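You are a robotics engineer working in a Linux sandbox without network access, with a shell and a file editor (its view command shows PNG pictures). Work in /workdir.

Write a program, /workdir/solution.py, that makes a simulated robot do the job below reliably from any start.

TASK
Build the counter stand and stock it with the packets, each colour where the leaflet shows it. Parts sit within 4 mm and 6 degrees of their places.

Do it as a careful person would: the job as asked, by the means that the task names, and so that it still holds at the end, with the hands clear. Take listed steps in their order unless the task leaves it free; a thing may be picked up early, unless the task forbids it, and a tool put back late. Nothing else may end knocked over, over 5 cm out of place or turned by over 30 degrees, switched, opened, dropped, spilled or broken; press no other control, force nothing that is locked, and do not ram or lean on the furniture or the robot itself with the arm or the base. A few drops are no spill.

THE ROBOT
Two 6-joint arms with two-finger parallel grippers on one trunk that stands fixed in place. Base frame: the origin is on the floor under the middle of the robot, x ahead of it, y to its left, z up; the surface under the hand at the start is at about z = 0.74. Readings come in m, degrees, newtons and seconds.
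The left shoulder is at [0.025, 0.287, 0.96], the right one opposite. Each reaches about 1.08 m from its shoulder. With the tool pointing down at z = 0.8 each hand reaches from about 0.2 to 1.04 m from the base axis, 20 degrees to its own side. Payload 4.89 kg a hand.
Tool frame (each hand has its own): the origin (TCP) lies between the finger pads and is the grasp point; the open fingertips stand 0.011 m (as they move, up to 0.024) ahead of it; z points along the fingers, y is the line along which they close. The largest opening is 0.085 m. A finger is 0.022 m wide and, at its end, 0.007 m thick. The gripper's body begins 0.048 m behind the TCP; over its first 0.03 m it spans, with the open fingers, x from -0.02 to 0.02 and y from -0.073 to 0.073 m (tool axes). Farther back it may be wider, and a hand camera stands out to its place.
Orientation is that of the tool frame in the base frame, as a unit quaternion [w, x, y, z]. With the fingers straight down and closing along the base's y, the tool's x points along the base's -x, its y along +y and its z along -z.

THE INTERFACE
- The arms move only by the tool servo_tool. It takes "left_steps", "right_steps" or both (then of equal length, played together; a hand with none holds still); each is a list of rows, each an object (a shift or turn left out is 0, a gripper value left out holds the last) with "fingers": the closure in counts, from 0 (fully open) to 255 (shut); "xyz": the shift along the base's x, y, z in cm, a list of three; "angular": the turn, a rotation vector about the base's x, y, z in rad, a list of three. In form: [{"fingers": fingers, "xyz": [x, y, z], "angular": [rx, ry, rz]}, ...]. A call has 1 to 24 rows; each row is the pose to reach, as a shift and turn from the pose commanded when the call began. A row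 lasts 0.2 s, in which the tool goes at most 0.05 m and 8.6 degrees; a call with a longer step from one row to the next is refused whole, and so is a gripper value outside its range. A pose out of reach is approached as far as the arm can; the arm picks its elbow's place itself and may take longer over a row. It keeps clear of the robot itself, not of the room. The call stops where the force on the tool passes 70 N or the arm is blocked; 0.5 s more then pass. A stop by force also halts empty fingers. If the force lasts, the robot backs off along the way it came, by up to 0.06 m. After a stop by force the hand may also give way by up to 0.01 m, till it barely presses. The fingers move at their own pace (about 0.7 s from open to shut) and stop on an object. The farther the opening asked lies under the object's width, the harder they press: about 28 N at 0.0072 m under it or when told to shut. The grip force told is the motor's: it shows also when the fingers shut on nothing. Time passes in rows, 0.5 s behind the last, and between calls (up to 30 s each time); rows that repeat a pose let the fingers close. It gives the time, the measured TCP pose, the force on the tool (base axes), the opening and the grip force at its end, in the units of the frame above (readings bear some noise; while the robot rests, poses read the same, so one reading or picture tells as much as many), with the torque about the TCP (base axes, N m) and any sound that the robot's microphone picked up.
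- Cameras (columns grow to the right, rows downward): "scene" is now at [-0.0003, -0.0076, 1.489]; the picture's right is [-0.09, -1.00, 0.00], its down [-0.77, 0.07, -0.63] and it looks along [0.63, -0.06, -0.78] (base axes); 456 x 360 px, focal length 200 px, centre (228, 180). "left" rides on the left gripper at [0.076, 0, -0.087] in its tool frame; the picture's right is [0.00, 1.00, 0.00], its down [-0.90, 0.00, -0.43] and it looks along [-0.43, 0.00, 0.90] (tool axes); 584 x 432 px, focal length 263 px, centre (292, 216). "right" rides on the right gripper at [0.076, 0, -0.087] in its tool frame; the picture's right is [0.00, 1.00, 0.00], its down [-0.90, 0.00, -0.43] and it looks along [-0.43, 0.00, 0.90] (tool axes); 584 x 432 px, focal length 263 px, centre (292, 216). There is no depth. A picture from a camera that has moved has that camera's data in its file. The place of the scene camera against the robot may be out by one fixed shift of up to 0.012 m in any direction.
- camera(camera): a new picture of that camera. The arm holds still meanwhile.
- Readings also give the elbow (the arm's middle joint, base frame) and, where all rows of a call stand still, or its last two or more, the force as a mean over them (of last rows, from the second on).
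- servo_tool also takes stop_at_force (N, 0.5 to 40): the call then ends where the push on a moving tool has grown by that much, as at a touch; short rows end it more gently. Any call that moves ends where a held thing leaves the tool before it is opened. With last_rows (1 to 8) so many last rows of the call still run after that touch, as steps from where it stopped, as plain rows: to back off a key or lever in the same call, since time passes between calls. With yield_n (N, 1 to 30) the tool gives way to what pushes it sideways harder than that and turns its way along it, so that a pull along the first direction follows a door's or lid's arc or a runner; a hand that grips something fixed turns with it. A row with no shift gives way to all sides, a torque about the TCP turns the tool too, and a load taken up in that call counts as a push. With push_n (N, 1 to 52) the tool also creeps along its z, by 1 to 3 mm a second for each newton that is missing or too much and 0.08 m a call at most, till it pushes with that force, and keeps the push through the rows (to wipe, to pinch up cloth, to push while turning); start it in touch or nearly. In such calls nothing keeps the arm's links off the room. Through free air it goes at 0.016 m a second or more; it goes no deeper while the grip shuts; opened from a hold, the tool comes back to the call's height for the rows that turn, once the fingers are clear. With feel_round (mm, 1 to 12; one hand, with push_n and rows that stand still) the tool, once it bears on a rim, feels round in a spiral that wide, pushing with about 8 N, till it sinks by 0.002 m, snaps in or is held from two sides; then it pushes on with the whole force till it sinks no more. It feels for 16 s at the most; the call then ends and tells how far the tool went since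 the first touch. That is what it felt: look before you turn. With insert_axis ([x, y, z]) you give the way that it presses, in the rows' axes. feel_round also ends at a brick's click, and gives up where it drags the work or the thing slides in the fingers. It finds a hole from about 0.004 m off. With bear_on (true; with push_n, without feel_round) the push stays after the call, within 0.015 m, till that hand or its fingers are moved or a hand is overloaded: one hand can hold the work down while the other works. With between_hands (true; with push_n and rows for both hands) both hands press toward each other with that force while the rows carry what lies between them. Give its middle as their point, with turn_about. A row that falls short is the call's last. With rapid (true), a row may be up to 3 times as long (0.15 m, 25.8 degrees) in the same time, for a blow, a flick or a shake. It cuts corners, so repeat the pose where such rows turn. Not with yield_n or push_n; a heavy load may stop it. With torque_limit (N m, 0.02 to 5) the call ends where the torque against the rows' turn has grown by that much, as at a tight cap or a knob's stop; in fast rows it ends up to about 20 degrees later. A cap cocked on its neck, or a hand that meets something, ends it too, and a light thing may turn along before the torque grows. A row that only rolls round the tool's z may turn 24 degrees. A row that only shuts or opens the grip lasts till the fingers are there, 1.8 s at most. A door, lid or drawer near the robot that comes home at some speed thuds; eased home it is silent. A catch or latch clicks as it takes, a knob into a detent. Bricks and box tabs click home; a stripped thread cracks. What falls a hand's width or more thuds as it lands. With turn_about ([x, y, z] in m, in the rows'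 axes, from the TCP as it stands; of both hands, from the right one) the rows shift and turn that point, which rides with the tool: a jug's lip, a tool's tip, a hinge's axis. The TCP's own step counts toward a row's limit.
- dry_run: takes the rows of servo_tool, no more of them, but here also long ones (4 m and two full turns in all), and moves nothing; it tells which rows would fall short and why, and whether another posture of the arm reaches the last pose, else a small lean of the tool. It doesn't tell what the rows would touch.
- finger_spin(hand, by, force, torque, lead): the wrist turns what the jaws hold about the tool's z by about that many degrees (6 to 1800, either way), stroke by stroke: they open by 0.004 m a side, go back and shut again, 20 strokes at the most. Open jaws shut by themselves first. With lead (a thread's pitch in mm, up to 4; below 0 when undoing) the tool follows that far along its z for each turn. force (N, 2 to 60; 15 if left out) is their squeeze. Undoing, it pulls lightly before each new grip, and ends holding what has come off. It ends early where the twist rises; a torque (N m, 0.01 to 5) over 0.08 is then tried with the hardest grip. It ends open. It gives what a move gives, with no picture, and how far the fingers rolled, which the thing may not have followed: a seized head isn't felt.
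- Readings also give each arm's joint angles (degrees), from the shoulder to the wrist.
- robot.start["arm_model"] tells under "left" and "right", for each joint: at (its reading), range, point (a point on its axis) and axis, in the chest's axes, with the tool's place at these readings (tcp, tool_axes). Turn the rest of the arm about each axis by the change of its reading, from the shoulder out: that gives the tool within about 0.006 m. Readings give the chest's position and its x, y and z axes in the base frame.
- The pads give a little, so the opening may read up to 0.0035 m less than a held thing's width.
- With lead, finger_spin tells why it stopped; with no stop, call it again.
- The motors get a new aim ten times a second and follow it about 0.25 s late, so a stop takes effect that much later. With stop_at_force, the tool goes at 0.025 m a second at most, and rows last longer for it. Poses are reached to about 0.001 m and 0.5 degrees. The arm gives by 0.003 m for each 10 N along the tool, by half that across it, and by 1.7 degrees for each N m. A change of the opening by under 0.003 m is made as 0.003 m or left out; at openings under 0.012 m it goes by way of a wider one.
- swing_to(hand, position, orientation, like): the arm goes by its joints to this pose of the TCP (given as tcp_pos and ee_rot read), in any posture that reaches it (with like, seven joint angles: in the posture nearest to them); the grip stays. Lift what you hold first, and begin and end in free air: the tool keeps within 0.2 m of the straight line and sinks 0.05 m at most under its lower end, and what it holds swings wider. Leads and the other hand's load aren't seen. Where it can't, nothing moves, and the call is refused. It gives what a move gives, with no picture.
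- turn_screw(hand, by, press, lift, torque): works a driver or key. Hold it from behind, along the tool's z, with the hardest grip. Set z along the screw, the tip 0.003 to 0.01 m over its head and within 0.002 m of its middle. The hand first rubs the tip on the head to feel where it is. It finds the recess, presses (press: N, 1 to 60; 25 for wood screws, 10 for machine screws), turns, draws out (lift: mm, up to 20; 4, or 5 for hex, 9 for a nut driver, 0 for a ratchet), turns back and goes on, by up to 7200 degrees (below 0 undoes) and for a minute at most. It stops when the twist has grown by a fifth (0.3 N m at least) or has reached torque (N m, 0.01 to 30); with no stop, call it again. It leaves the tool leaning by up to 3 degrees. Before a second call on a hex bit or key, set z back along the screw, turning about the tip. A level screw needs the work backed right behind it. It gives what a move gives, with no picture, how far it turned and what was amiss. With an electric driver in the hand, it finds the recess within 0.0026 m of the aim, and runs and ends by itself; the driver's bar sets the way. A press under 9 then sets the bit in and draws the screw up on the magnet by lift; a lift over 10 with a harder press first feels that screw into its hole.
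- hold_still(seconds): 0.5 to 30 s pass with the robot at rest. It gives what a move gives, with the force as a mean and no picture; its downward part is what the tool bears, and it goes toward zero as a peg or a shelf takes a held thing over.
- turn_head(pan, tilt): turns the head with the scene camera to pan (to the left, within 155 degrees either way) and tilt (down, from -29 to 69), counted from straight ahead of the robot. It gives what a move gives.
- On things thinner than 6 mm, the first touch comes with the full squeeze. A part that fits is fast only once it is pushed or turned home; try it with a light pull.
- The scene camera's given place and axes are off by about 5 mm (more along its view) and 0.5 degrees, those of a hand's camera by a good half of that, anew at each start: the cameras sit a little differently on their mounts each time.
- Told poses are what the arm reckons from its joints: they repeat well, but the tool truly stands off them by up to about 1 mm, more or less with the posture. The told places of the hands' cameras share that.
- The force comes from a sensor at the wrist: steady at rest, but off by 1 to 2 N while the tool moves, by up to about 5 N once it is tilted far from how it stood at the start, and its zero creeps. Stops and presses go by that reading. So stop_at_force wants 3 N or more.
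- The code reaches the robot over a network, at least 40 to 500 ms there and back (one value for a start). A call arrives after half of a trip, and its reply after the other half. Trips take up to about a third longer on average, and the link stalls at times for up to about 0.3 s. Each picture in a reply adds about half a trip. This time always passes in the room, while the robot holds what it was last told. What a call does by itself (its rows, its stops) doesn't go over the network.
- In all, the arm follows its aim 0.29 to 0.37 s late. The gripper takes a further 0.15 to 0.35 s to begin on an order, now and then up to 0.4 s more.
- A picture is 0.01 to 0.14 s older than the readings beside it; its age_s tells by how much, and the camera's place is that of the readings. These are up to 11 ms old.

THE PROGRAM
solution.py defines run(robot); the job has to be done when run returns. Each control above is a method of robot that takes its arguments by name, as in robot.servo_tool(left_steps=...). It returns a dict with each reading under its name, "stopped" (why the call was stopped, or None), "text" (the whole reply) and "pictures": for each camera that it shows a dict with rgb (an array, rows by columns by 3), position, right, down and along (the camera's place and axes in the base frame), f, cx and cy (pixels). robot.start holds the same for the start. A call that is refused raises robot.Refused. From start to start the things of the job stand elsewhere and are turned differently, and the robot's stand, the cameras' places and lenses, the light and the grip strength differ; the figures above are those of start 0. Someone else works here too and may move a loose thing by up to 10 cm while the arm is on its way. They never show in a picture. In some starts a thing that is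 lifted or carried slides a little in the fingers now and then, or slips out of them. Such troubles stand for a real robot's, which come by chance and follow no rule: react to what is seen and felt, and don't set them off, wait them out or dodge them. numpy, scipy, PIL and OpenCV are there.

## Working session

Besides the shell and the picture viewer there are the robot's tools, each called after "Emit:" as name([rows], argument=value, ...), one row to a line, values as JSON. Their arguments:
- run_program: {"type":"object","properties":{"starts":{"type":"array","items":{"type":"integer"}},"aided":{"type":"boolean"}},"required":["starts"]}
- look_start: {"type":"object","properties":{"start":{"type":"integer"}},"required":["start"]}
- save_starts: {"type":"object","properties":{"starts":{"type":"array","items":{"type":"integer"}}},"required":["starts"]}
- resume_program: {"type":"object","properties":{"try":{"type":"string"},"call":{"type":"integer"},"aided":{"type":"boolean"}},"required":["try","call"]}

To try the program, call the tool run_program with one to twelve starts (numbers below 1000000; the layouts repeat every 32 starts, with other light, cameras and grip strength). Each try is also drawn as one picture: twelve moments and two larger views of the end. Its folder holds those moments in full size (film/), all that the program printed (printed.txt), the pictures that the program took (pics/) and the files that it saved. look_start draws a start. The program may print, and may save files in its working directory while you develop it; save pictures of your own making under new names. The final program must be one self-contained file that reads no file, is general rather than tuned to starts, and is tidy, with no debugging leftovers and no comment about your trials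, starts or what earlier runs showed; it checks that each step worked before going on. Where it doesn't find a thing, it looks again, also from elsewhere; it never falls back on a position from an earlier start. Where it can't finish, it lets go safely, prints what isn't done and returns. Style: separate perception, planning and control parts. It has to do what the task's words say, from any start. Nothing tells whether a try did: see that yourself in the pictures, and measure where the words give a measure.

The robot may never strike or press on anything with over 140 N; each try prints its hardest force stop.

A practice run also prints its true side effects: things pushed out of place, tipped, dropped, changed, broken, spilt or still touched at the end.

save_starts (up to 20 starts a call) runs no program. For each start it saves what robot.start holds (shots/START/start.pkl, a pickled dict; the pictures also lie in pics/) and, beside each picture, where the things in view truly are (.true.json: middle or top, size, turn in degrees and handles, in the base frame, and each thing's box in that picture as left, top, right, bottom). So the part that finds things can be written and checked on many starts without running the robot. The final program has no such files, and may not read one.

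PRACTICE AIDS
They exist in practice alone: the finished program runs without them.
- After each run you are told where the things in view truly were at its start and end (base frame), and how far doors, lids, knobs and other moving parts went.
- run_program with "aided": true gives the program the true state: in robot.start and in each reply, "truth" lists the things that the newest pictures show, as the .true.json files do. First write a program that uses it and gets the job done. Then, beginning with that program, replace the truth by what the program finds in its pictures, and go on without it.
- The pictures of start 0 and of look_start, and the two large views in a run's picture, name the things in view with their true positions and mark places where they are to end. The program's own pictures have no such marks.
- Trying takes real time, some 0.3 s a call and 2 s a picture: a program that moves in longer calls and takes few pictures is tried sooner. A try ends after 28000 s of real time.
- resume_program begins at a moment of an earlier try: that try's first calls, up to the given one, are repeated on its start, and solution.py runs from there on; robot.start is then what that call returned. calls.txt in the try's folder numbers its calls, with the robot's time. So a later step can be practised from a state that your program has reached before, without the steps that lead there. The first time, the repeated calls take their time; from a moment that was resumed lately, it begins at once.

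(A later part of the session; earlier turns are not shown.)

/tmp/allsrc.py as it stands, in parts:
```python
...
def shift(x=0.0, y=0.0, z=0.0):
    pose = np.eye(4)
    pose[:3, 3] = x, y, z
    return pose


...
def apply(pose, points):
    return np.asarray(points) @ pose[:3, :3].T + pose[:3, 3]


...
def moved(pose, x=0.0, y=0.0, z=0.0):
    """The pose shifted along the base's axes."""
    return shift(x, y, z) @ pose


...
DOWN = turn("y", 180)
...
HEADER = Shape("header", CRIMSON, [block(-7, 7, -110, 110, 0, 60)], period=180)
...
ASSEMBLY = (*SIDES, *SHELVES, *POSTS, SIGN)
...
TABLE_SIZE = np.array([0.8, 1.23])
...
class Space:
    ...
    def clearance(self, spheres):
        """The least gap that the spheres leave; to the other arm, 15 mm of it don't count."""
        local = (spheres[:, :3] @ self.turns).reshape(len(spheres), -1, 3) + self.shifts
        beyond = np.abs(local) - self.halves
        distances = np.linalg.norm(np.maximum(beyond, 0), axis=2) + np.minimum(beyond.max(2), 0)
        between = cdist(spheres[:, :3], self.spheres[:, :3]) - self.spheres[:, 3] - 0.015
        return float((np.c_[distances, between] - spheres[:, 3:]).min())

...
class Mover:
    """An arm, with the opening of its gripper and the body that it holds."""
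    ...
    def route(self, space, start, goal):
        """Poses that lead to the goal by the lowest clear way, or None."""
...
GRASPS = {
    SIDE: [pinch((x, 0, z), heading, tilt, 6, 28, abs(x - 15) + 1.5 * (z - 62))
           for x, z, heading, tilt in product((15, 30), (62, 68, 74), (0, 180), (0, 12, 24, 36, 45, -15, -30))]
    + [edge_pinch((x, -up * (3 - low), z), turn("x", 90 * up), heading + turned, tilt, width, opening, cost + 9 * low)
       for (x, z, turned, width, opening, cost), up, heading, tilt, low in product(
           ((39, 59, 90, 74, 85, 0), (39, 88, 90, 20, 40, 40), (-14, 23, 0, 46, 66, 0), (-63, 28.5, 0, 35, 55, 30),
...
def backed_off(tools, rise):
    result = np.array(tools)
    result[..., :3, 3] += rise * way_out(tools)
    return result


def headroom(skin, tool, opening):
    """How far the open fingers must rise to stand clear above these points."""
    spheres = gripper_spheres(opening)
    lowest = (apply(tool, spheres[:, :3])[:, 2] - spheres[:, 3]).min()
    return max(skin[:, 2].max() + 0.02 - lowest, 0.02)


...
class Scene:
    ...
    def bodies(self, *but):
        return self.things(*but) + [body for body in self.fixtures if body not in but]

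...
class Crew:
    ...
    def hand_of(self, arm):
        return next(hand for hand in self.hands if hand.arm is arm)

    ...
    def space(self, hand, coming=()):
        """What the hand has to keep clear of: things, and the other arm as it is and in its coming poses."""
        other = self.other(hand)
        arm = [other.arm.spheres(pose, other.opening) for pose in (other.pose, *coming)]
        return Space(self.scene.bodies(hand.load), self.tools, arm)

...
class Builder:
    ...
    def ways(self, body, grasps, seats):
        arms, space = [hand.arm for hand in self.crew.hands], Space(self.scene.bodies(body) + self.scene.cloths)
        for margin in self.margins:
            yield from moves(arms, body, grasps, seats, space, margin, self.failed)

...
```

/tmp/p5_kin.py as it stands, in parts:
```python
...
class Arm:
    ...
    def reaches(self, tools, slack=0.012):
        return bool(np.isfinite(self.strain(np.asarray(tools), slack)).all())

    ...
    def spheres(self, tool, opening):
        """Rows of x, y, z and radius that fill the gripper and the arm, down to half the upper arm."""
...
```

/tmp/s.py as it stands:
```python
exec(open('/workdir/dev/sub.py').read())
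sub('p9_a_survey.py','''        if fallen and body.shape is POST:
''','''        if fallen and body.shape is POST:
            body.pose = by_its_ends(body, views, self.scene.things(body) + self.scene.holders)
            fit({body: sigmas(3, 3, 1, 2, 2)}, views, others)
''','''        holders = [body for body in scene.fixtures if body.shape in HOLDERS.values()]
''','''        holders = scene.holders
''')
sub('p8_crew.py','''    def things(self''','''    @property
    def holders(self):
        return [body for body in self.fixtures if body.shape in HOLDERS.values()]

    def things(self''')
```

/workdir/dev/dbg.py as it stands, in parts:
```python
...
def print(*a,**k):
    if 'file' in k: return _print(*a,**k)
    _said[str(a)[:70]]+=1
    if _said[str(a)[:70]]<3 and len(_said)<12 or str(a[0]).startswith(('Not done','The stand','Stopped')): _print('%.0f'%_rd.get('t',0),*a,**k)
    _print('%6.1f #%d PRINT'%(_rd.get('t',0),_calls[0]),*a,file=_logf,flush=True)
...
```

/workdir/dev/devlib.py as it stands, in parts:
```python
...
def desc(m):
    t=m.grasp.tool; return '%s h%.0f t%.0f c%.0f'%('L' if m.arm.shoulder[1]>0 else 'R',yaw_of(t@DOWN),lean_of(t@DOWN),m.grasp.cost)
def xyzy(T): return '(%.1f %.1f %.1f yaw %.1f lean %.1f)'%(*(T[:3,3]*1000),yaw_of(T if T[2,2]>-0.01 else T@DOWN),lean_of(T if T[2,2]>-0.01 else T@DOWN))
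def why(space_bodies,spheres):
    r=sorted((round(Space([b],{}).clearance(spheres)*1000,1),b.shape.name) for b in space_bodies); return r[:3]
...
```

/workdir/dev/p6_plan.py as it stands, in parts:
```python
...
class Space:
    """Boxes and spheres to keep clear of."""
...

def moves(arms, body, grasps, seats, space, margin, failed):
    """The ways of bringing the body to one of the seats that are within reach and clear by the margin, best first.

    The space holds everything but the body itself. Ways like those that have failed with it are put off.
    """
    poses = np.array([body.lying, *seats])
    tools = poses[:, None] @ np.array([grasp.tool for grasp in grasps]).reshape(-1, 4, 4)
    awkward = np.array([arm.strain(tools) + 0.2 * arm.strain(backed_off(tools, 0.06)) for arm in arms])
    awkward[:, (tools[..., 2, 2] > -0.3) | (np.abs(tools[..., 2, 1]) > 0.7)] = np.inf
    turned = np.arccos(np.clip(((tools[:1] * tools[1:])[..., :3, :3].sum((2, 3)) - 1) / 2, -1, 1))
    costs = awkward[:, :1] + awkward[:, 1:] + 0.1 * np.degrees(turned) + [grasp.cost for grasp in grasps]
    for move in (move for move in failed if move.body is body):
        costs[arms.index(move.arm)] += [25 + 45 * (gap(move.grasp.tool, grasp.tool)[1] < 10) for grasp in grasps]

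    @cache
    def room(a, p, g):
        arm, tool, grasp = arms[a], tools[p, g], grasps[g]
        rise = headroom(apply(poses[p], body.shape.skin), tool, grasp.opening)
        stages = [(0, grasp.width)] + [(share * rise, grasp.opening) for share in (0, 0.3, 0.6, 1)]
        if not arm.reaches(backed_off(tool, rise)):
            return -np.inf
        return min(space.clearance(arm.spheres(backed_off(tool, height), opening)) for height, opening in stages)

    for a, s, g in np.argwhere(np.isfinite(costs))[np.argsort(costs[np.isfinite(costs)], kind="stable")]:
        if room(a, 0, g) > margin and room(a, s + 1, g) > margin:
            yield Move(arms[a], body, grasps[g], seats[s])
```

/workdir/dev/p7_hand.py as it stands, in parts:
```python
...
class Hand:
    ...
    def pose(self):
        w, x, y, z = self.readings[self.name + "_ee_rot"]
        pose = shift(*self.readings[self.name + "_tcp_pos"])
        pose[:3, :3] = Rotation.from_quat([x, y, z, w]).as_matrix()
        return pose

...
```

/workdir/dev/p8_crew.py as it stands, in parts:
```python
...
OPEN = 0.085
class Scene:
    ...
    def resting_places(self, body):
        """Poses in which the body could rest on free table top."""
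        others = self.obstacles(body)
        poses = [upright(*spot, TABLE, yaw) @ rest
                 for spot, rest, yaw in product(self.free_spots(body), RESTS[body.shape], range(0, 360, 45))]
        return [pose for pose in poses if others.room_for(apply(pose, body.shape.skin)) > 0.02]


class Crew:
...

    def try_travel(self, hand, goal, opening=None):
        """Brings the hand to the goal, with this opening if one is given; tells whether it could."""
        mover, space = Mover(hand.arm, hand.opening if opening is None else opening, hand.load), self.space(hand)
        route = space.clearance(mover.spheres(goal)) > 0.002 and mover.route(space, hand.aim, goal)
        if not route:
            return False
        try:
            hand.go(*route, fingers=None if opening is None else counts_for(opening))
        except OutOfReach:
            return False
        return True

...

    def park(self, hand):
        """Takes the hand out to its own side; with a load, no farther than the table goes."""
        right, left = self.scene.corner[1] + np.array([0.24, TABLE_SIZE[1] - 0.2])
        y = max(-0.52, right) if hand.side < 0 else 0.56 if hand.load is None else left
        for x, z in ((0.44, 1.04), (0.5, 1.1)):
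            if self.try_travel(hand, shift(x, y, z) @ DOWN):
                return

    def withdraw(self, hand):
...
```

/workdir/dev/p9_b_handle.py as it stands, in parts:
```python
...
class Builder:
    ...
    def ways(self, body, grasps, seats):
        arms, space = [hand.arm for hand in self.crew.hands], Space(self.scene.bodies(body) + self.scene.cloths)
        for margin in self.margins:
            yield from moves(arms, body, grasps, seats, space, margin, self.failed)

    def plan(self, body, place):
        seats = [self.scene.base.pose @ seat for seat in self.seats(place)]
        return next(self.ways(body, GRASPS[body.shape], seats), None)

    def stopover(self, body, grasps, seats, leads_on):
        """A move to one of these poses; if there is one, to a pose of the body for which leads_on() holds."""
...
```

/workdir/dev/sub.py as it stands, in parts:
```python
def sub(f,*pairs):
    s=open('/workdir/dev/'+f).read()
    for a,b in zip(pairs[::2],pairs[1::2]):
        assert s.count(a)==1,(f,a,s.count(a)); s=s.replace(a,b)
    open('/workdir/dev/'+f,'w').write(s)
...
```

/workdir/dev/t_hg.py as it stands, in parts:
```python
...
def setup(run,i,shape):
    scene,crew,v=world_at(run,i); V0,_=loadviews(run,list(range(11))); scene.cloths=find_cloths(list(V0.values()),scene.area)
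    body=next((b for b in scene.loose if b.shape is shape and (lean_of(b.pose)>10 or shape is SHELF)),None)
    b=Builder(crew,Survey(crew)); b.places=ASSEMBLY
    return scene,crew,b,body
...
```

```bash
cd /workdir; grep -n "no clear way" runs/037_start459/log.txt | head -3; n=$(grep -n "no clear way" runs/037_start459/log.txt | head -1 | cut -d: -f1); sed -n "$((n-60)),$((n+3))p" runs/037_start459/log.txt | cut -c1-200; cat dev/devlib.py; cat dev/t_hg.py
```

```text
749: 693.7 #324   !! take Setback('no clear way for the left hand')
750: 693.7 #324   !! fetch Setback('no clear way for the left hand')
751: 693.7 #324   !! fill Setback('no clear way for the left hand')
 639.8 #299    wide [104] 0.0s header right (47.7 28.9 92.2 yaw -36.0 lean 90.5) by [ 0.06 -1.55  1.14  0.76 -0.22 -0.43] seen 112 m 0.99
 639.8 #299    fit [104] 0.1s
 639.8 #299        header right (47.8 28.8 92.1 yaw -36.2 lean 90.4) by [ 0.1   0.01  0.02  0.02 -0.17  0.02] seen 113 m 0.99
 639.8 #299        base  (656.0 -215.3 740.3 yaw -0.0 lean 0.1) by [ 1.    0.29 -0.23  0.05 -0.04 -0.02] seen 152 m 0.55
 639.8 #299        post  (119.8 84.3 13.4 yaw 0.0 lean 0.2) by [-0.06  0.01 -0.   -0.06 -0.36  0.  ] seen 31 m 0.97
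 639.8 #299 WITHDRAW right
 641.9 #300   R 4 f None  (784.9 -371.7 836.4 yaw -134.4 lean 51.6) d [ 0.25 -0.08  0.36] F [-1.   0.5 -1.3] w 60.1 g 43.5
 641.9 #300 GOAL_FOR 
 641.9 #300 CAN_SET 
 641.9 #300 HALTING_HEIGHT  
 645.9 #301   R 14 f None  (613.6 -307.9 1036.4 yaw -96.6 lean 24.1) d [-0.61  0.31  0.22] F [ 0.1 -0.2 -0.9] w 60.1 g 44.1
 649.5 #302   R 14 f None  (362.8 -214.8 993.9 yaw -45.7 lean 35.2) d [-0.23 -0.03 -0.49] F [0.9 0.4 0.1] w 60.1 g 43.7
 650.8 #303   R 2 f None  (362.9 -214.8 993.7 yaw -45.7 lean 35.2) d [-0.13 -0.03  0.31] F [ 0.9  0.3 -0.1] w 60.1 g 44.0
 655.8 #304   L 19 f 0  (434.3 113.4 1060.7 yaw -115.7 lean 15.5) d [-0.17  0.09  0.21] F [-0.1  0.5 -0.1] w 85.3 g 0.1
 660.5 #305   L 19 f 0  (430.3 -244.0 985.8 yaw 150.1 lean 17.9) d [0.25 0.28 0.31] F [0.5 0.3 0.8] w 85.3 g 0.1
 660.5 #306    view 105 right
 660.5 #307    view 106 left
 660.5 #307    wide [105, 106] 0.0s header right (47.8 28.9 92.3 yaw -36.0 lean 90.4) by [ 0.08  0.49  1.07  0.78 -0.39  0.14] seen 169 m 0.99
 660.5 #307    fit [105, 106] 0.2s
 660.5 #307        header right (47.9 28.9 92.2 yaw -36.2 lean 90.3) by [ 0.11 -0.    0.02  0.01 -0.19 -0.01] seen 168 m 0.99
 660.5 #307        base  (655.6 -215.4 740.3 yaw -0.1 lean 0.1) by [-0.41 -0.11  0.05  0.02  0.   -0.03] seen 648 m 0.86
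 660.5 #307        side  (23.3 -117.3 1.9 yaw -0.1 lean 0.7) by [-0.05 -0.   -0.04 -0.12 -0.01 -0.04] seen 55 m 0.58
 660.5 #307        post  (119.8 84.3 13.4 yaw 0.0 lean 0.4) by [-0.01  0.02 -0.04 -0.07 -0.09  0.  ] seen 43 m 0.81
 660.5 #307 GOAL_FOR 
 660.5 #307 CAN_SET 
 663.1 #308   R 4 f None  (363.1 -215.2 983.3 yaw -45.7 lean 35.5) d [ 0.02 -0.33 -0.2 ] F [1.  0.2 0.2] w 60.1 g 43.7
 663.1 #309    view 107 right
 663.1 #310    view 108 left
 663.1 #310    wide [107, 108] 0.0s header right (47.8 28.9 92.3 yaw -36.0 lean 90.4) by [ 0.18  0.43  1.05  0.81 -0.37  0.02] seen 168 m 0.98
 663.1 #310    fit [107, 108] 0.2s
 663.1 #310        header right (47.9 28.9 92.2 yaw -36.2 lean 90.3) by [ 0.11  0.    0.03  0.01 -0.19  0.  ] seen 167 m 0.98
 663.1 #310        base  (655.6 -215.5 740.5 yaw -0.1 lean 0.1) by [ 0.01 -0.11  0.2   0.05  0.08  0.01] seen 681 m 0.86
 663.1 #310        post  (119.9 -85.2 13.5 yaw 0.0 lean 1.2) by [-0.04 -0.08 -0.05  0.77 -0.42  0.  ] seen 41 m 0.68
 663.1 #310        post  (119.8 84.3 13.3 yaw 0.0 lean 0.4) by [-0.01  0.01 -0.05 -0.02 -0.08  0.  ] seen 43 m 0.84
 663.1 #310 GOAL_FOR 
 663.1 #310 CAN_SET 
 665.2 #311   R 2 f None  (363.0 -215.2 983.3 yaw -45.7 lean 35.5) d [-0.07 -0.25 -0.22] F [0.9 0.5 0.6] w 60.1 g 43.5
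 669.7 #312   R 17 f None {'stop_at_force': 4} (363.7 -215.1 952.4 yaw -45.7 lean 35.0) d [ 0.63 -0.15  0.88] F [0.6 0.4 1.4] M [0.06, 0.21, -0.06] w 60.1 g 43.6 stopped in row 17 (right hand): the fo
 671.2 #313   R 1 f 48  (363.7 -215.1 952.5 yaw -45.7 lean 35.0) d [0.  0.  0.1] F [0.9 0.2 1.1] w 69.1 g 0.2
 672.8 #314   R 4 f None  (362.7 -215.2 997.9 yaw -45.7 lean 35.0) d [-0.63  0.26 -0.24] F [0.9 0.5 0.5] w 69.1 g 0.0
 672.8 #314 EXAMINE header
 672.8 #314 PARK left
 677.8 #315   L 19 f None  (434.9 142.9 1060.6 yaw -107.9 lean 15.2) d [ 0.01 -0.15 -0.02] F [ 0.2  0.4 -0.6] w 85.3 g 0.0
 682.4 #316   L 19 f None  (440.2 560.1 1040.2 yaw 0.1 lean 0.1) d [0.2 0.1 0.2] F [1.4 0.  0.2] w 85.3 g 0.1
 684.1 #317   R 4 f 0  (353.4 -163.1 1001.4 yaw -45.0 lean 21.4) d [-0.65  0.06  0.02] F [0.6 0.2 0.3] w 85.3 g 0.1
 684.1 #318    view 109 right
 686.4 #319   R 6 f 0  (379.5 -148.1 1001.3 yaw -75.0 lean 21.2) d [-0.46  0.1  -0.08] F [ 0.5 -0.6  0.4] w 85.3 g 0.0
 686.4 #320    view 110 right
 689.4 #321   R 9 f 0  (428.6 -237.9 1004.9 yaw -45.0 lean 16.8) d [-0.01 -0.17  0.02] F [-0.2 -0.5 -0.6] w 85.3 g 0.1
 689.4 #322    view 111 right
 689.4 #322    wide [109, 110, 111] 0.0s header  (394.0 -203.3 849.5 yaw 135.6 lean 90.0) by [ 0.83  0.46  0.18  0.02 -0.53  0.04] seen 316 m 0.98
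 689.4 #322    fit [109, 110, 111] 0.0s
 689.4 #322        header  (351.9 -246.2 849.6 yaw 135.5 lean 90.0) by [-0.04  0.02 -0.1  -0.03  0.01  0.04] seen 316 m 0.98
 689.4 #322    fit [109, 110, 111] 0.0s
 689.4 #322        header  (393.9 -203.2 850.0 yaw 135.7 lean 90.0) by [ 0.09  0.03 -0.07  0.02 -0.1   0.07] seen 316 m 0.98
 689.4 #322 TAKE 
 689.4 #322 PARK right
 692.5 #323   R 9 f None  (439.8 -519.9 1039.8 yaw 0.0 lean 0.3) d [-0.2  0.1 -0.2] F [-0.1  0.1 -0.4] w 85.3 g 0.0
 692.5 #323 PARK left
 693.7 #324   L 2 f None  (440.0 560.0 1040.2 yaw 0.1 lean 0.0) d [0.  0.  0.2] F [ 1.  -0.1 -0.3] w 85.3 g 0.1
 693.7 #324   !! take Setback('no clear way for the left hand')
 693.7 #324   !! fetch Setback('no clear way for the left hand')
 693.7 #324   !! fill Setback('no clear way for the left hand')
 693.7 #324 PRINT header: no clear way for the left hand
import pickle,glob,sys,os,json,time
_src=''.join(open(f).read() for f in sorted(glob.glob('/workdir/dev/'+os.environ.get('SRC','')+'p[0-9]_*.py')))
_f='/tmp/allsrc%s.py'%os.environ.get('SRC','').strip('/'); open(_f,'w').write(_src)
exec(compile(_src,_f,'exec'))
np.set_printoptions(precision=2,suppress=True,linewidth=170)
M0=shift(0.0763,0,-0.0866); M0[:3,:3]=Rotation.from_matrix([[0,-0.90264,-0.4304],[1,0,0],[0,-0.4304,0.90264]]).as_matrix()
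def mmdeg(T):
    v=untwist(T); return np.r_[v[:3]*1000,np.degrees(v[3:])]
def oldview(f,cam):
    d=pickle.load(open(f,'rb')); v=View(cam,d); return View(cam,d,v.told@inverse(MOUNT),0.0852)
def draw(view,bodies,sc=2.0,rot=True,crop=None,mask=True):
    im=np.clip(view.image,0,255).astype(np.uint8)[:,:,::-1].copy()
    if mask:
        c,_=cv2.findContours(view.free,cv2.RETR_LIST,cv2.CHAIN_APPROX_NONE); cv2.drawContours(im,c,-1,(255,120,0),1)
    im=cv2.resize(im,None,fx=sc,fy=sc,interpolation=cv2.INTER_CUBIC)
    for b in bodies:
        if b.shape.tint is None: continue
        m=match_edges(b,view,bodies,2)
        if m is None: continue
        e,_=edge_errors(m,b,view); px=view.project(apply(b.pose_with(view.tools),m.points))
        for p,ee,w in zip(px,e,m.weights):
            cv2.circle(im,tuple(np.round(((p+0.5)*sc-0.5)*16).astype(int)),12,(0,255,0) if abs(ee)<1.2 and w>.15 else (255,0,255),-1,cv2.LINE_AA,4)
    if crop is not None:
        c=((view.project(np.array(crop[0]))+.5)*sc).astype(int); h=int(crop[1]*sc)
        im=cv2.copyMakeBorder(im,h,h,h,h,0)[max(c[1],0):max(c[1],0)+2*h,max(c[0],0):max(c[0],0)+2*h]
    return np.ascontiguousarray(im[::-1,::-1]) if rot else im
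def sheet(ims,out='/workdir/dev/a.png',c=None):
    n=len(ims); c=c or (1 if n==1 else (2 if n<=4 else 3 if n<=9 else 4))
    h=max(i.shape[0] for i in ims); w=max(i.shape[1] for i in ims)
    M=np.zeros((h*((n+c-1)//c),w*c,3),np.uint8)
    for i,im in enumerate(ims): M[i//c*h:i//c*h+im.shape[0],i%c*w:i%c*w+im.shape[1]]=im
    cv2.imwrite(out,M)
def ortho(view,T,x0,x1,y0,y1,sc=4,grid=10):
    """picture rectified on the plane z=0 of T, mm; right=+x, up=+y"""
    xs=np.arange(x0,x1,1/sc); ys=np.arange(y1,y0,-1/sc); X,Y=np.meshgrid(xs,ys)
    P=np.stack([X,Y,0*X],-1)*MM
    im=np.clip(view.sample(view.project(apply(T,P))),0,255).astype(np.uint8)[:,:,::-1].copy()
    for x in range(int(np.ceil(x0/grid))*grid,int(x1),grid):
        u=int((x-x0)*sc); cv2.line(im,(u,0),(u,8),(0,255,255),1)
        if x%(2*grid)==0: cv2.putText(im,str(x),(u-10,20),0,0.35,(0,255,255))
        for y in range(int(np.ceil(y0/grid))*grid,int(y1),grid): cv2.circle(im,(u,int((y1-y)*sc)),1,(255,255,0),-1)
    for y in range(int(np.ceil(y0/grid))*grid,int(y1),grid):
        if y%(2*grid)==0: cv2.putText(im,str(y),(2,int((y1-y)*sc)+4),0,0.35,(0,255,255))
    return im
def edge_report(body,views,others=(),sways=None,reach=3,minn=8):
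    """3D offset of each straight model edge"""
    acc={}
    for v in views:
        m=match_edges(body,v,list(others)+[body],reach)
        if m is None: continue
        e,J=edge_errors(m,body,v); jb=J[body]
        cr=body.shape.creases
        for p,ee,j,w in zip(m.points,e,jb,m.weights):
            if w<.3: continue
            d=np.abs(cr[:,0]-p).sum(1) if len(cr) else np.array([1]); k=d.argmin()
            if d[k]>1e-7: continue
            t=cr[k,1]; ax=np.abs(t).argmax()
            if np.abs(t[ax])<0.99999: continue
            o=[i for i in range(3) if i!=ax]
            acc.setdefault(('xyz'[o[0]],round(p[o[0]]*1000,1),'xyz'[o[1]],round(p[o[1]]*1000,1)),[]).append((j[o[0]]*MM,j[o[1]]*MM,-ee))
    for k in sorted(acc):
        A=np.array(acc[k])
        if len(A)<minn: continue
        w=np.ones(len(A))
        for it in range(6):
            N=A[:,:2].T@(A[:,:2]*w[:,None])+np.eye(2)*0.3; s=np.linalg.solve(N,A[:,:2].T@(A[:,2]*w)); w=1/(1+((A[:,:2]@s-A[:,2])/.5)**2)
        sd=np.sqrt(np.diag(np.linalg.inv(N)))*.5
        print('%s=%6.1f -> %7.2f (%.2f)  %s=%6.1f -> %7.2f (%.2f) n=%d'%(k[0],k[1],k[1]+s[0],sd[0],k[2],k[3],k[3]+s[1],sd[1],len(A)))
def loadviews(run,idx=None,cams=None):
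    d=glob.glob('/workdir/runs/%03d_*'%run)[0] if isinstance(run,int) else (run if '/' in run else '/workdir/runs/%s_start%s'%tuple(run.split(':')))
    cams=cams or {'left':Camera('left'),'right':Camera('right')}; out={}
    for f in sorted(glob.glob(d+'/v[0-9][0-9][0-9]_*.pkl')):
        i=int(os.path.basename(f)[1:4])
        if idx is not None and i not in idx: continue
        q=pickle.load(open(f,'rb')); v=View(cams[q['name']],q['p'],q.get('tools') or {q['name']:q['tool']},q['opening'],q.get('other',())); v.truth=q['truth']; v.number=i; v.raw=q['p']['rgb']; v.error=q['error']; v.q=q; out[i]=v
        cams[q['name']].error=q['error']
    return out,cams
def bodies_at(v):
    out=[]
    for d in v.q['bodies']:
        sh=d['shape'][0]; sh=globals()[sh] if isinstance(sh,str) else {p.name:p for p in PACKETS}.get(d.get('colour')) or next((h for h in HOLDERS.values() if h.blocks.shape==np.shape(sh) and np.allclose(h.blocks,sh)),None) or Shape('x',solids=sh)
        b=Body(sh,d['pose'],out[0] if d['parent'] else None,d['holder']); b.place=d['place']; b.colour=d.get('colour'); out.append(b)
    return out
def raw(v,sc=1.0,rot=True):
    im=cv2.resize(v.raw[:,:,::-1].copy(),None,fx=sc,fy=sc,interpolation=cv2.INTER_CUBIC if sc>1 else cv2.INTER_AREA)
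    im=np.ascontiguousarray(im[::-1,::-1]) if rot else im
    cv2.putText(im,str(v.number),(3,14),0,.5,(0,255,255)); return im
def truth_bodies(things):
    out={k:[] for k in ('base','side','shelf','post','header','packet')}
    for t in {(t['name'],tuple(t['centre'])):t for t in things}.values():
        n=t['name']; c=t['centre']; z=t.get('foot_top_z',[0.744])[0]
        if n=='stand base': out.setdefault('base',[]).append(Body(BASE,upright(c[0],c[1],0.74,t['yaw']+90)))
        if n=='stepped side': out.setdefault('side',[]).append(Body(SIDE,upright(c[0],c[1],z,t['yaw']+90)))
        if n=='pocket shelf': out.setdefault('shelf',[]).append(Body(SHELF,upright(c[0],c[1],z,t['yaw']+90)))
        if n=='sign post': out.setdefault('post',[]).append(Body(POST,upright(c[0],c[1],z,0)))
        if n=='header sign': out.setdefault('header',[]).append(Body(HEADER,upright(c[0],c[1],z,t['yaw']+90)))
        if n=='shop packet': out.setdefault('packet',[]).append(t)
    return out
def start_truth(s):
    return [t for c in ('scene','left','right') for t in json.load(open(f'/workdir/shots/{s%32}/pics/000_{c}.true.json'))['things']]
class FakeRobot:
    def __init__(s,n): s.start=pickle.load(open(f'/workdir/shots/{n%32}/start.pkl','rb'))
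def world_at(run,i):
    """scene and crew as they were at view i"""
    V,cams=loadviews(run,[i]); v=V[i]; B=bodies_at(v)
    scene=Scene(); crew=Crew(FakeRobot(int(run.split(':')[1])),scene); scene.corner=v.q['corner']; scene.base=B[0]
    byname={p.name:p for p in ASSEMBLY}
    for b in B[1:]:
        if b.shape.tint is None:
            scene.fixtures.append(b)
            if b.shape is LEAFLET: scene.leaflet=b
            if b.shape is PACKET_TRAY: scene.packet_tray=b
        elif b.place:
            pl=byname.get(b.place) or next(p for p in pockets([[b.shape]*3]*3) if p.name==b.place)
            scene.mounted[pl]=b
        else: scene.loose.append(b)
    for h in crew.hands:
        T=v.q['tools'][h.name]; x,y,z,w=Rotation.from_matrix(T[:3,:3]).as_quat()
        h.readings[h.name+'_tcp_pos']=T[:3,3].tolist(); h.readings[h.name+'_ee_rot']=[w,x,y,z]; h.aim=T
        h.load=next((b for b in scene.loose if b.holder==h.name),None)
    return scene,crew,v
def desc(m):
    t=m.grasp.tool; return '%s h%.0f t%.0f c%.0f'%('L' if m.arm.shoulder[1]>0 else 'R',yaw_of(t@DOWN),lean_of(t@DOWN),m.grasp.cost)
def xyzy(T): return '(%.1f %.1f %.1f yaw %.1f lean %.1f)'%(*(T[:3,3]*1000),yaw_of(T if T[2,2]>-0.01 else T@DOWN),lean_of(T if T[2,2]>-0.01 else T@DOWN))
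def why(space_bodies,spheres):
    r=sorted((round(Space([b],{}).clearance(spheres)*1000,1),b.shape.name) for b in space_bodies); return r[:3]
def show(*specs,sc=1.0,c=None,dr=True):
    ims=[]
    for run,idx in specs:
        V,_=loadviews(run,idx)
        for i in idx:
            im=draw(V[i],bodies_at(V[i]),sc,mask=False) if dr else raw(V[i],sc)
            cv2.putText(im,'%s %d'%(run,i),(3,14),0,.5,(0,255,255)); ims.append(im)
    sheet(ims,c=c)
exec(open('/workdir/dev/devlib.py').read())
import re
def states(pattern,name='header'):
    for f in sorted(glob.glob('/workdir/runs/%s/log.txt'%pattern)):
        run=os.path.basename(os.path.dirname(f)).replace('_start',':'); L=open(f).read().split('\n'); arm=False
        for l in L:
            if 'RELAY '+name in l: arm=True
            m=re.search(r' view (\d+) ',l)
            if m and arm: arm=False; yield run,int(m.group(1))
def setup(run,i,shape):
    scene,crew,v=world_at(run,i); V0,_=loadviews(run,list(range(11))); scene.cloths=find_cloths(list(V0.values()),scene.area)
    body=next((b for b in scene.loose if b.shape is shape and (lean_of(b.pose)>10 or shape is SHELF)),None)
    b=Builder(crew,Survey(crew)); b.places=ASSEMBLY
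    return scene,crew,b,body
if __name__=='__main__':
    OLD=GRASPS[HEADER]
    NEW=[pinch((0, y, 43), heading, tilt, 14, 36, 0.7 * abs(y))
             for y, heading, tilt in product((0, -30, 30, -55, 55,-85,85), (90, -90), (0, 15, 30, 42, -15, -30, -42))]+[
        edge_pinch(((low-7) * up, y, 30), turn("y", -90 * up), heading, tilt, 60, opening, abs(y)+9*low+4*(80-opening))
       for y, up, heading, tilt,low,opening in product((0, -30, 30,-60,60,-90,90), (1, -1), (90, -90), SLANTS,(1.5,6),(80,70))]
    seen={}
    for run,i in states(sys.argv[1]):
        seen[run]=seen.get(run,0)+1
        if seen[run]>int(sys.argv[2]): continue
        scene,crew,b,body=setup(run,i,HEADER)
        if body is None or body.holder: continue
        R=scene.resting_places(body); out=[]
        for G in (OLD,NEW):
            t0=time.time(); m=next(b.ways(body,G,R),None)
            out.append('%s %.1fs'%(m and (desc(m)+' at '+str(np.round(m.grasp.tool[:3,3]*1000))+' o%.0f'%(m.grasp.opening*1000)),time.time()-t0))
        print(run,i,np.round(apply(inverse(scene.base.pose),body.centre)*1000),xyzy(body.pose),' | '.join(out),flush=True)
```

```bash
cd /workdir/dev; cat > t_459.py <<'E'
exec(open('/workdir/dev/t_hg.py').read().split("if __name__")[0])
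scene,crew,b,body=setup('037:459',112,HEADER)
print(xyzy(body.pose))
pl=ASSEMBLY[-1]
seats=[scene.base.pose@s for s in b.seats(pl)]
for m in islice(b.ways(body,GRASPS[HEADER],seats),6):
    tool=body.pose@m.grasp.tool
    rise=headroom(apply(body.pose,body.shape.skin),tool,m.grasp.opening)
    goal=backed_off(tool,rise); hand=crew.hand_of(m.arm)
    crew.hands[0].aim=shift(.44,.56,1.04)@DOWN
    for h,y in zip(crew.hands,(.56,-.52)):
        T=shift(.44,y,1.04)@DOWN; x_,y_,z_,w=Rotation.from_matrix(T[:3,:3]).as_quat()
        h.readings[h.name+'_tcp_pos']=T[:3,3].tolist(); h.readings[h.name+'_ee_rot']=[w,x_,y_,z_]; h.aim=T
    mover=Mover(hand.arm,m.grasp.opening); space=crew.space(hand)
    print(desc(m),xyzy(tool),xyzy(goal),rise,space.clearance(mover.spheres(goal)),why(scene.bodies(),mover.spheres(goal)))
    t0=time.time(); print(bool(mover.route(space,hand.aim,goal)),time.time()-t0)
    for dz in (0,.02,.05,.1): print(dz,hand.arm.reaches(moved(goal,z=dz),0.006),end=' ')
    print()
E
python3 t_459.py; cat p5_kin.py p7_hand.py
```

```text
(393.9 -203.2 850.0 yaw 135.7 lean 90.0)
L h90 t42 c42 (361.5 -236.4 853.1 yaw -134.3 lean 48.0) (361.3 -236.3 1001.6 yaw -134.3 lean 48.0) 0.14854172363970142 -0.014507713189235397 [(24.2, 'header'), (43.1, 'trunk'), (240.0, 'room')]
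True 0.03307056427001953
0 True 0.02 True 0.05 True 0.1 True 
L h90 t42 c63 (361.4 -236.4 883.1 yaw -134.3 lean 48.0) (361.3 -236.3 1001.6 yaw -134.3 lean 48.0) 0.1185417497364506 -0.014501122398303243 [(24.2, 'header'), (43.1, 'trunk'), (240.0, 'room')]
True 0.033730506896972656
0 True 0.02 True 0.05 True 0.1 True 
L h90 t30 c68 (361.0 -236.8 907.3 yaw -134.3 lean 60.0) (360.9 -236.7 999.5 yaw -134.3 lean 60.0) 0.09217593081053976 -0.01910924007886354 [(23.4, 'trunk'), (24.2, 'header'), (240.0, 'room')]
False 0.46156740188598633
0 True 0.02 True 0.05 True 0.1 True 
L h90 t42 c80 (361.4 -236.4 908.1 yaw -134.3 lean 48.0) (361.3 -236.3 1001.6 yaw -134.3 lean 48.0) 0.09354177148374154 -0.01449562953904382 [(24.2, 'header'), (43.1, 'trunk'), (240.0, 'room')]
True 0.03323817253112793
0 True 0.02 True 0.05 True 0.1 True 
L h-90 t42 c63 (361.5 -236.4 853.1 yaw 45.7 lean 48.0) (361.3 -236.3 1001.6 yaw 45.7 lean 48.0) 0.14854172363970142 -0.014507713189235535 [(24.2, 'header'), (43.1, 'trunk'), (240.0, 'room')]
True 0.03886127471923828
0 True 0.02 True 0.05 True 0.1 True 
L h-90 t42 c84 (361.4 -236.4 883.1 yaw 45.7 lean 48.0) (361.3 -236.3 1001.6 yaw 45.7 lean 48.0) 0.1185417497364506 -0.014501122398303395 [(24.2, 'header'), (43.1, 'trunk'), (240.0, 'room')]
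True 0.03994035720825195
0 True 0.02 True 0.05 True 0.1 True 


# =====================================================================================
# Planning, first part: what the arms reach.
# =====================================================================================

@dataclass
class Posture:
    """How much farther the arm could stretch, the wrist's angles, its joints from the elbow out, and their axis."""
    slack: np.ndarray
    roll: np.ndarray
    bend: np.ndarray
    joints: tuple
    across: np.ndarray


class Arm:
    """The elbow-up posture of one arm, in closed form, for a tool pose or a whole array of them."""

    def __init__(self, model, chest):
        points, axes = np.array(model["point"]), np.array(model["axis"])
        across = axes[1]
        self.shoulder = np.array(chest) + points[0]
        self.offset = (points[6] - points[0]) @ across
        self.upper, self.fore = (np.linalg.norm(np.cross(points[j] - points[i], across))
                                 for i, j in ((1, 3), (3, 4)))
        self.wrist = abs((points[6] - points[5]) @ axes[5])
        self.hand = abs((np.array(model["tcp"]) - points[5]) @ axes[6])

    def posture(self, tools):
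        closing, along = tools[..., :3, 1], tools[..., :3, 2]
        centre = tools[..., :3, 3] - self.hand * along
        x, y = np.moveaxis((centre - self.shoulder)[..., :2], -1, 0)
        heading = np.arctan2(y, x) - np.arcsin(self.offset / np.maximum(np.hypot(x, y), abs(self.offset)))
        across = np.stack([-np.sin(heading), np.cos(heading), 0 * heading], -1)
        knuckle = centre - self.wrist * unit(np.cross(along, across))
        forearm_end = knuckle - self.offset * across
        span = forearm_end - self.shoulder
        length = np.linalg.norm(span, axis=-1, keepdims=True)
        part = np.clip((length ** 2 + self.upper ** 2 - self.fore ** 2) / (2 * length), 0, self.upper)
        elbow = (self.shoulder + part * unit(span)
                 + np.sqrt(self.upper ** 2 - part ** 2) * unit(np.cross(span, across)))
        roll = np.degrees(np.arctan2(dot(np.cross(across, closing), along), dot(across, closing)))
        return Posture(self.upper + self.fore - length[..., 0], roll, np.degrees(np.arcsin(dot(along, across))),
                       (elbow, forearm_end, knuckle, centre), across)

    def strain(self, tools, slack=0.012):
        """How awkward the poses are; infinite where they are out of reach."""
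        posture = self.posture(tools)
        roll, out = np.abs(posture.roll), np.linalg.norm((posture.joints[3] - self.shoulder)[..., :2], axis=-1)
        crossing = -np.sign(self.shoulder[1]) * tools[..., 1, 3]
        reached = (posture.slack > slack) & (posture.slack < 0.645) & (out > 0.26)
        excess = np.maximum([0.07 - posture.slack, posture.slack - 0.58, crossing - 0.25, (roll - 100) / 1500], 0)
        return np.where(reached & (roll < 168) & (np.abs(posture.bend) < 62), 600 * excess.sum(0), np.inf)

    def reaches(self, tools, slack=0.012):
        return bool(np.isfinite(self.strain(np.asarray(tools), slack)).all())

    def line(self, start, end, shares):
        """Poses along a straight way, turning the way round that the wrist allows."""
        spin = Rotation.from_matrix(end[:3, :3] @ start[:3, :3].T).as_rotvec()

        def along(steps):
            poses = twist(np.outer(steps, np.r_[0, 0, 0, spin])) @ start
            poses[:, :3, 3] = start[:3, 3] + np.outer(steps, end[:3, 3] - start[:3, 3])
            return poses

        if np.linalg.norm(spin) > 0.2 and np.abs(np.diff(self.posture(along(np.linspace(0, 1, 9))).roll)).max() > 180:
            spin = spin - 2 * np.pi * unit(spin)
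        return along(shares(np.linalg.norm(end[:3, 3] - start[:3, 3]), np.degrees(np.linalg.norm(spin))))

    def spheres(self, tool, opening):
        """Rows of x, y, z and radius that fill the gripper and the arm, down to half the upper arm."""
        posture = self.posture(tool)
        (elbow, end, knuckle, centre), inward = posture.joints, self.offset * posture.across
        links = [(*(elbow + share * (end - elbow)), 0.052) for share in (0.2, 0.4, 0.6, 0.8)]
        links += [(*point, 0.06) for point in (end, (end + knuckle) / 2, knuckle, (knuckle + centre) / 2, centre)]
        links += [(*(elbow + share * inward), 0.07) for share in (0, 0.65, 1.3)]
        links += [(*(elbow + inward + share * (self.shoulder - elbow)), 0.06) for share in (0.2, 0.4)]
        gripper = gripper_spheres(opening)
        return np.concatenate([np.c_[apply(tool, gripper[:, :3]), gripper[:, 3]], links])


# =====================================================================================
# Control, first part: the hands.
# =====================================================================================

class Setback(Exception):
    """A step did not work out."""


class OutOfReach(Setback):
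    """An arm did not get to where it was sent."""


class Misjudged(Setback):
    """A grip has shown that a thing lies otherwise than it looked."""


def counts_for(opening):
    return int(np.clip(round(255 * (1 - opening / 0.085)), 0, 255))


class Hand:
    """One arm with its gripper and camera."""

    def __init__(self, robot, name, readings):
        self.robot, self.name, self.readings = robot, name, readings
        self.side = 1 if name == "left" else -1
        self.arm = Arm(readings["arm_model"][name], readings["chest position"])
        self.camera = Camera(name)
        self.aim = self.pose
        self.load, self.least_width = None, None

    @property
    def pose(self):
        w, x, y, z = self.readings[self.name + "_ee_rot"]
        pose = shift(*self.readings[self.name + "_tcp_pos"])
        pose[:3, :3] = Rotation.from_quat([x, y, z, w]).as_matrix()
        return pose

    @property
    def opening(self):
        return self.readings[self.name + "_width"]

    def play(self, poses, fingers=None, **options):
        """Runs one row for each pose; tells why the call stopped, or None."""
        rows = []
        for pose in poses:
            spin = Rotation.from_matrix(pose[:3, :3] @ self.aim[:3, :3].T).as_rotvec()
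            rows.append({"xyz": (100 * (pose[:3, 3] - self.aim[:3, 3])).tolist(), "angular": spin.tolist()})
            if fingers is not None:
                rows[-1]["fingers"] = fingers
        try:
            reply = self.robot.servo_tool(**{self.name + "_steps": rows}, **options)
        except self.robot.Refused as refusal:
            raise Setback(f"the {self.name} hand refused a move: {refusal}") from refusal
        self.readings.update(reply)
        distance, angle = gap(self.pose, poses[-1])
        short = "out of reach" in reply["text"] or distance > 0.02 or angle > 5
        self.aim = self.pose if reply["stopped"] or short or "push_n" in options else poses[-1]
        if self.load is not None and self.opening < self.least_width:
            body = self.give_up()
            body.lost = True
            raise Setback(f"the {body.shape.name} slipped out of the {self.name} hand")
        if short and not reply["stopped"] and distance > 0.003:
            raise OutOfReach(f"the {self.name} hand fell short by {distance / MM:.0f} mm")
        return reply["stopped"]

    def take_up(self, body, least_width):
        """Counts the body as held for as long as the fingers stay that far apart."""
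        body.pose, body.holder = inverse(self.aim) @ body.pose, self.name
        self.load, self.least_width = body, least_width

    def give_up(self):
        body, self.load = self.load, None
        body.free({self.name: self.pose})
        return body

    def way(self, targets, pace):
        """Row poses through the targets, easing out of and into each."""
        def shares(distance, angle):
            count = max(1, int(np.ceil(1.25 * max(distance / pace, angle / 8.0))))
            steps = np.arange(1, count + 1) / count
            return steps - 0.22 * np.sin(2 * np.pi * steps) / (2 * np.pi)

        starts = [self.aim] + list(targets[:-1])
        return [pose for start, end in zip(starts, targets) for pose in self.arm.line(start, end, shares)]

    def go(self, *targets, pace=0.045, fingers=None):
        """Moves through free air, and makes sure that the hand arrives."""
        poses = self.way(targets, pace) + [targets[-1]]
        for part in np.array_split(np.array(poses), int(np.ceil(len(poses) / 22))):
            stopped = self.play(part, fingers)
            if stopped:
                raise Setback(f"the {self.name} hand {stopped}")
        distance, angle = gap(self.pose, targets[-1])
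        if distance > 0.004 or angle > 2:
            self.aim = self.pose
            raise OutOfReach(f"the {self.name} hand fell short by {distance / MM:.0f} mm")
        self.aim = self.aim @ twist(0.4 * untwist(inverse(self.aim) @ self.pose))

    def feel_down(self, goal, heights, force, way=UP):
        """Lowers the tool through these heights over the goal; tells whether it met that force."""
        poses = np.array([moved(goal, *height * way) for height in heights])
        return any(self.play(part, stop_at_force=force) for part in np.array_split(poses, (len(poses) + 23) // 24))

    def set_opening(self, opening):
        self.play([self.aim], counts_for(opening))
```

```bash
cd /workdir/dev; mkdir -p bak28; cp p[0-9]_*.py bak28/; cat > ed.py <<'E'
exec(open('/workdir/dev/sub.py').read())
sub('p8_crew.py','''    def park(self, hand):
        """Takes the hand out to its own side; with a load, no farther than the table goes."""
        right, left = self.scene.corner[1] + np.array([0.24, TABLE_SIZE[1] - 0.2])
        y = max(-0.52, right) if hand.side < 0 else 0.56 if hand.load is None else left
        for x, z in ((0.44, 1.04), (0.5, 1.1)):
            if self.try_travel(hand, shift(x, y, z) @ DOWN):
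                return
''','''    def parking(self, hand):
        """Poses out at the hand's own side; with a load, no farther than the table goes."""
        right, left = self.scene.corner[1] + np.array([0.24, TABLE_SIZE[1] - 0.2])
        y = max(-0.52, right) if hand.side < 0 else 0.56 if hand.load is None else left
        return [shift(x, y, z) @ DOWN for x, z in ((0.44, 1.04), (0.5, 1.1))]

    def park(self, hand):
        for tool in self.parking(hand):
            if self.try_travel(hand, tool):
                return
''','''    def try_travel(self, hand, goal, opening=None):''','''    def spaces_among(self, bodies):
        """For each arm, what it has to keep clear of: these bodies, and the other arm even when that is parked."""
        return {hand.arm: Space(bodies, spheres=other.arm.spheres(self.parking(other)[0], OPEN))
                for hand, other in zip(self.hands, self.hands[::-1])}

    def try_travel(self, hand, goal, opening=None):''')
sub('p9_b_handle.py','''        arms, space = [hand.arm for hand in self.crew.hands], Space(self.scene.bodies(body) + self.scene.cloths)
        for margin in self.margins:
            yield from moves(arms, body, grasps, seats, space, margin, self.failed)''','''        spaces = self.crew.spaces_among(self.scene.bodies(body) + self.scene.cloths)
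        for margin in self.margins:
            yield from moves(spaces, body, grasps, seats, margin, self.failed)''')
sub('p6_plan.py','def moves(arms, body, grasps, seats, space, margin, failed):','def moves(spaces, body, grasps, seats, margin, failed):',
'''    The space holds everything but the body itself. Ways like those that have failed with it are put off.
    """
    poses = np.array([body.lying, *seats])''','''    Each arm has its space, with everything but the body itself. Ways like those that have failed with it are put off.
    """
    arms, poses = list(spaces), np.array([body.lying, *seats])''',
'''        return min(space.clearance(arm.spheres(backed_off(tool, height), opening)) for height, opening in stages)''',
'''        return min(spaces[arm].clearance(arm.spheres(backed_off(tool, height), opening)) for height, opening in stages)''')
E
python3 ed.py; grep -n "moves(" p*.py dbg.py; cat dbg.py | head -80; cat > t_459.py <<'E'
exec(open('/workdir/dev/t_hg.py').read().split("if __name__")[0])
scene,crew,b,body=setup('037:459',112,HEADER)
pl=ASSEMBLY[-1]
t0=time.time(); m=b.plan(body,pl); print(m and desc(m),time.time()-t0)
t0=time.time(); m=b.stopover(body,GRASPS[HEADER],scene.resting_places(body),lambda: b.plan(body,pl)); print(desc(m),xyzy(m.seat),time.time()-t0)
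body.pose=m.seat; m=b.plan(body,pl); print(m and desc(m))
E
python3 t_459.py
```

```text
p6_plan.py:226:def moves(spaces, body, grasps, seats, margin, failed):
p9_b_handle.py:165:            yield from moves(spaces, body, grasps, seats, margin, self.failed)


# ---- development hooks
import pickle as _pk, time as _time, traceback as _tb
np.set_printoptions(precision=2,suppress=True,linewidth=200)
_n=[0]; _calls=[0]; _logf=open('log.txt','w'); _rd={}
def log(*a): print('%6.1f #%d'%(_rd.get('t',0),_calls[0]),*a,file=_logf,flush=True)
def mmdeg(T):
    v=untwist(T); return np.r_[v[:3]*1000,np.degrees(v[3:])]
def xyzy(T): return '(%.1f %.1f %.1f yaw %.1f lean %.1f)'%(*(T[:3,3]*1000),yaw_of(T if T[2,2]>-0.01 else T@DOWN),lean_of(T if T[2,2]>-0.01 else T@DOWN))
class _Robot:
    def __init__(s,r):
        s.r=r; s.start=dict(r.start); s.last=None; s.Refused=r.Refused
        if 'arm_model' not in s.start: s.start['arm_model']=_AM
    def __getattr__(s,k):
        f=getattr(s.r,k)
        def g(**kw):
            _calls[0]+=1; s.last=f(**kw)
            if 't' in s.last: _rd['t']=s.last['t']
            return s.last
        return g
_ci=Crew.__init__
def _ci2(self,robot,scene): _ci(self,_Robot(robot),scene)
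Crew.__init__=_ci2
def _bodies(scene):
    L=scene.bodies()
    names={id(b):k.name for k,b in scene.mounted.items()}
    return [dict(shape=[k for k,v in globals().items() if v is b.shape and k.isupper()] or [b.shape.blocks],pose=b.pose,parent=b.parent is not None,holder=b.holder,place=names.get(id(b)),colour=b.shape.name) for b in L]
_look=Crew.look
def _look2(self,hand):
    v=_look(self,hand); r=self.robot.last; o=self.other(hand)
    p=dict(r['pictures'][hand.name])
    _pk.dump(dict(p=p,name=hand.name,tools=self.tools,opening=hand.opening,other=o.arm.spheres(o.pose,o.opening),error=hand.camera.error,truth=r.get('truth'),t=_rd.get('t'),bodies=_bodies(self.scene),corner=self.scene.corner),open('v%03d_%s.pkl'%(_n[0],hand.name),'wb'))
    v.number=_n[0]; v.truth=r.get('truth'); log('   view',_n[0],hand.name); _n[0]+=1
    return v
Crew.look=_look2
_play=Hand.play
def _play2(h,poses,fingers=None,**o):
    try: return _play(h,poses,fingers,**o)
    finally:
        extra=[l for l in h.readings['text'].split('\n') if not l.startswith(('t:','left_','right_','chest','head','left joints','right joints','truth'))]
        d=(h.pose[:3,3]-poses[-1][:3,3])*1000
        log(' ',h.name[0].upper(),len(poses),'f',fingers,o or '',xyzy(h.pose),'d',d,'F',np.array(h.readings[h.name+'_force']),*(['M',h.readings[h.name+'_ft_torque']] if o else []),'w %.1f'%(h.opening*1000),'g',h.readings[h.name+'_finger_force'],*extra)
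Hand.play=_play2
_fit=fit; _quiet=[0]
def fit(fr,views,*a,**k):
    before={b:b.pose for b in fr}; t=_time.process_time(); _fit(fr,views,*a,**k)
    if _quiet[0]: return
    log('   fit',[getattr(v,'number','?') for v in views],'%.1fs'%(_time.process_time()-t),*[(c.name,mmdeg(c.error)) for c in k.get('cameras',())])
    for b in [b for b in fr if len(fr)<4 or b.holder or b.parent is None or b.matched<.6 and b.seen>20 or max(abs(mmdeg(inverse(before[b])@b.pose)))>.7 or b is list(fr)[-1]]: log('      ',b.shape.name,b.holder or '',xyzy(b.pose),'by',mmdeg(inverse(before[b])@b.pose),'seen',b.seen,'m %.2f'%b.matched)
_fp=find_parts
def find_parts(shape,G,play,views,*a,**k):
    _quiet[0]+=1; t=_time.process_time()
    try: F=_fp(shape,G,play,views,*a,**k)
    finally: _quiet[0]-=1
    log('   find',shape.name,[getattr(v,'number','?') for v in views],'%.1fs'%(_time.process_time()-t),[(xyzy(b.pose),round(b.matched,2)) for b in F],'guesses',[round(float(g[0]),2) for g in G]); return F
_fw=fit_widely
def fit_widely(b,play,views,*a,**k):
    _quiet[0]+=1; t=_time.process_time(); p=b.pose
    try: _fw(b,play,views,*a,**k)
    finally: _quiet[0]-=1
    log('   wide',[getattr(v,'number','?') for v in views],'%.1fs'%(_time.process_time()-t),b.shape.name,b.holder or '',xyzy(b.pose),'by',mmdeg(inverse(p)@b.pose),'seen',b.seen,'m %.2f'%b.matched)
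_ft=fit_tumbled
def fit_tumbled(b,views,*a,**k):
    _quiet[0]+=1; t=_time.process_time(); p=b.pose
    try: _ft(b,views,*a,**k)
    finally: _quiet[0]-=1
    log('   tumbled',[getattr(v,'number','?') for v in views],'%.1fs'%(_time.process_time()-t),b.shape.name,xyzy(b.pose),'seen',b.seen,'m %.2f'%b.matched)
def _trace(cls,*names):
    for n in names:
        def w(f,n):
            def g(*a,**k):
                log(n.upper(),*[getattr(x,'name',None) or getattr(getattr(x,'shape',None),'name','') for x in a[1:]])
                try: return f(*a,**k)
                except Exception as e: log('  !!',n,repr(e)); raise
            return g
        setattr(cls,n,w(getattr(cls,n),n))
for _c in ('Survey','Builder','Stocker'):
    if _c in globals(): _trace(globals()[_c],*[n for n,f in vars(globals()[_c]).items() if callable(f) and not isinstance(f,staticmethod) and n[0]!='_' and n not in ('seats','ways','tool_for','watch','next_place','way_home','slides','stopover','adopt','unload','approach','furnish','look_out','plan','squeeze','measure','lower','let_go','confirm','choose','in_the_way','clear_away','locate','examine_part','examine_packet','off_middle','close_on','draw')])
_trace(Crew,'park','withdraw')
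None 0.10000133514404297
R h110 t90 c120 (394.7 -43.8 850.0 yaw 135.0 lean 90.0) 12.358256816864014
L h90 t42 c63
```

```bash
cd /workdir; for s in 444 450 435; do echo == $s; grep -nE "PRINT|DROP|RELAY|DRAG|!! (take|squeeze|seek|locate|lower)|SEEK|UNCOVER" runs/037_start$s/log.txt | cut -c1-170 | head -40; done
```

```text
== 444
519: 424.0 #216 DROP header
523: 430.0 #216 PRINT header: the header slipped out of the right hand
528: 431.2 #217 SEEK header
595: 507.6 #252 RELAY header header
609: 522.3 #259 RELAY header header
610: 522.3 #259 DRAG 
634: 556.1 #274 RELAY header header
758: 665.9 #329 PRINT Stopped: enough.
759: 665.9 #329 PRINT Not done: packets
== 450
510: 442.1 #209 DROP header
514: 448.9 #209 PRINT header: the header slipped out of the right hand
519: 450.3 #210 SEEK header
578: 517.5 #240 RELAY header header
591: 531.9 #246 RELAY header header
592: 531.9 #246 DRAG 
615: 572.8 #260 RELAY header header
616: 572.8 #260 DRAG 
634: 614.6 #273 SEEK header
660: 648.9 #287 RELAY header header
672: 672.0 #295   !! take Setback('the fingers missed the header')
676: 672.0 #295 PRINT header: the fingers missed the header
696: 696.7 #306 SEEK header
740: 769.7 #340 PRINT header: the header was not found
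745: 775.1 #341 SEEK header
827: 879.3 #391 RELAY header header
855: 909.6 #400 PRINT lower shelf: the header slipped out of the left hand
860: 912.9 #401 SEEK header
938:1002.8 #438 RELAY header header
1063:1133.4 #493 PRINT Stopped: enough.
1064:1133.4 #493 PRINT Not done: packets
== 435
289: 252.5 #119   !! take Setback('the shelf is not where it was')
292: 252.5 #119 PRINT upper shelf: the shelf is not where it was
297: 254.2 #120 SEEK shelf
577: 515.3 #242 DROP header
581: 521.5 #242 PRINT header: the header slipped out of the right hand
586: 522.8 #243 SEEK header
644: 590.3 #273 RELAY header header
677: 646.6 #284 PRINT header: no clear way for the right hand
740: 696.0 #307 RELAY header header
864: 819.6 #360 PRINT Stopped: enough.
865: 819.6 #360 PRINT Not done: packets
```

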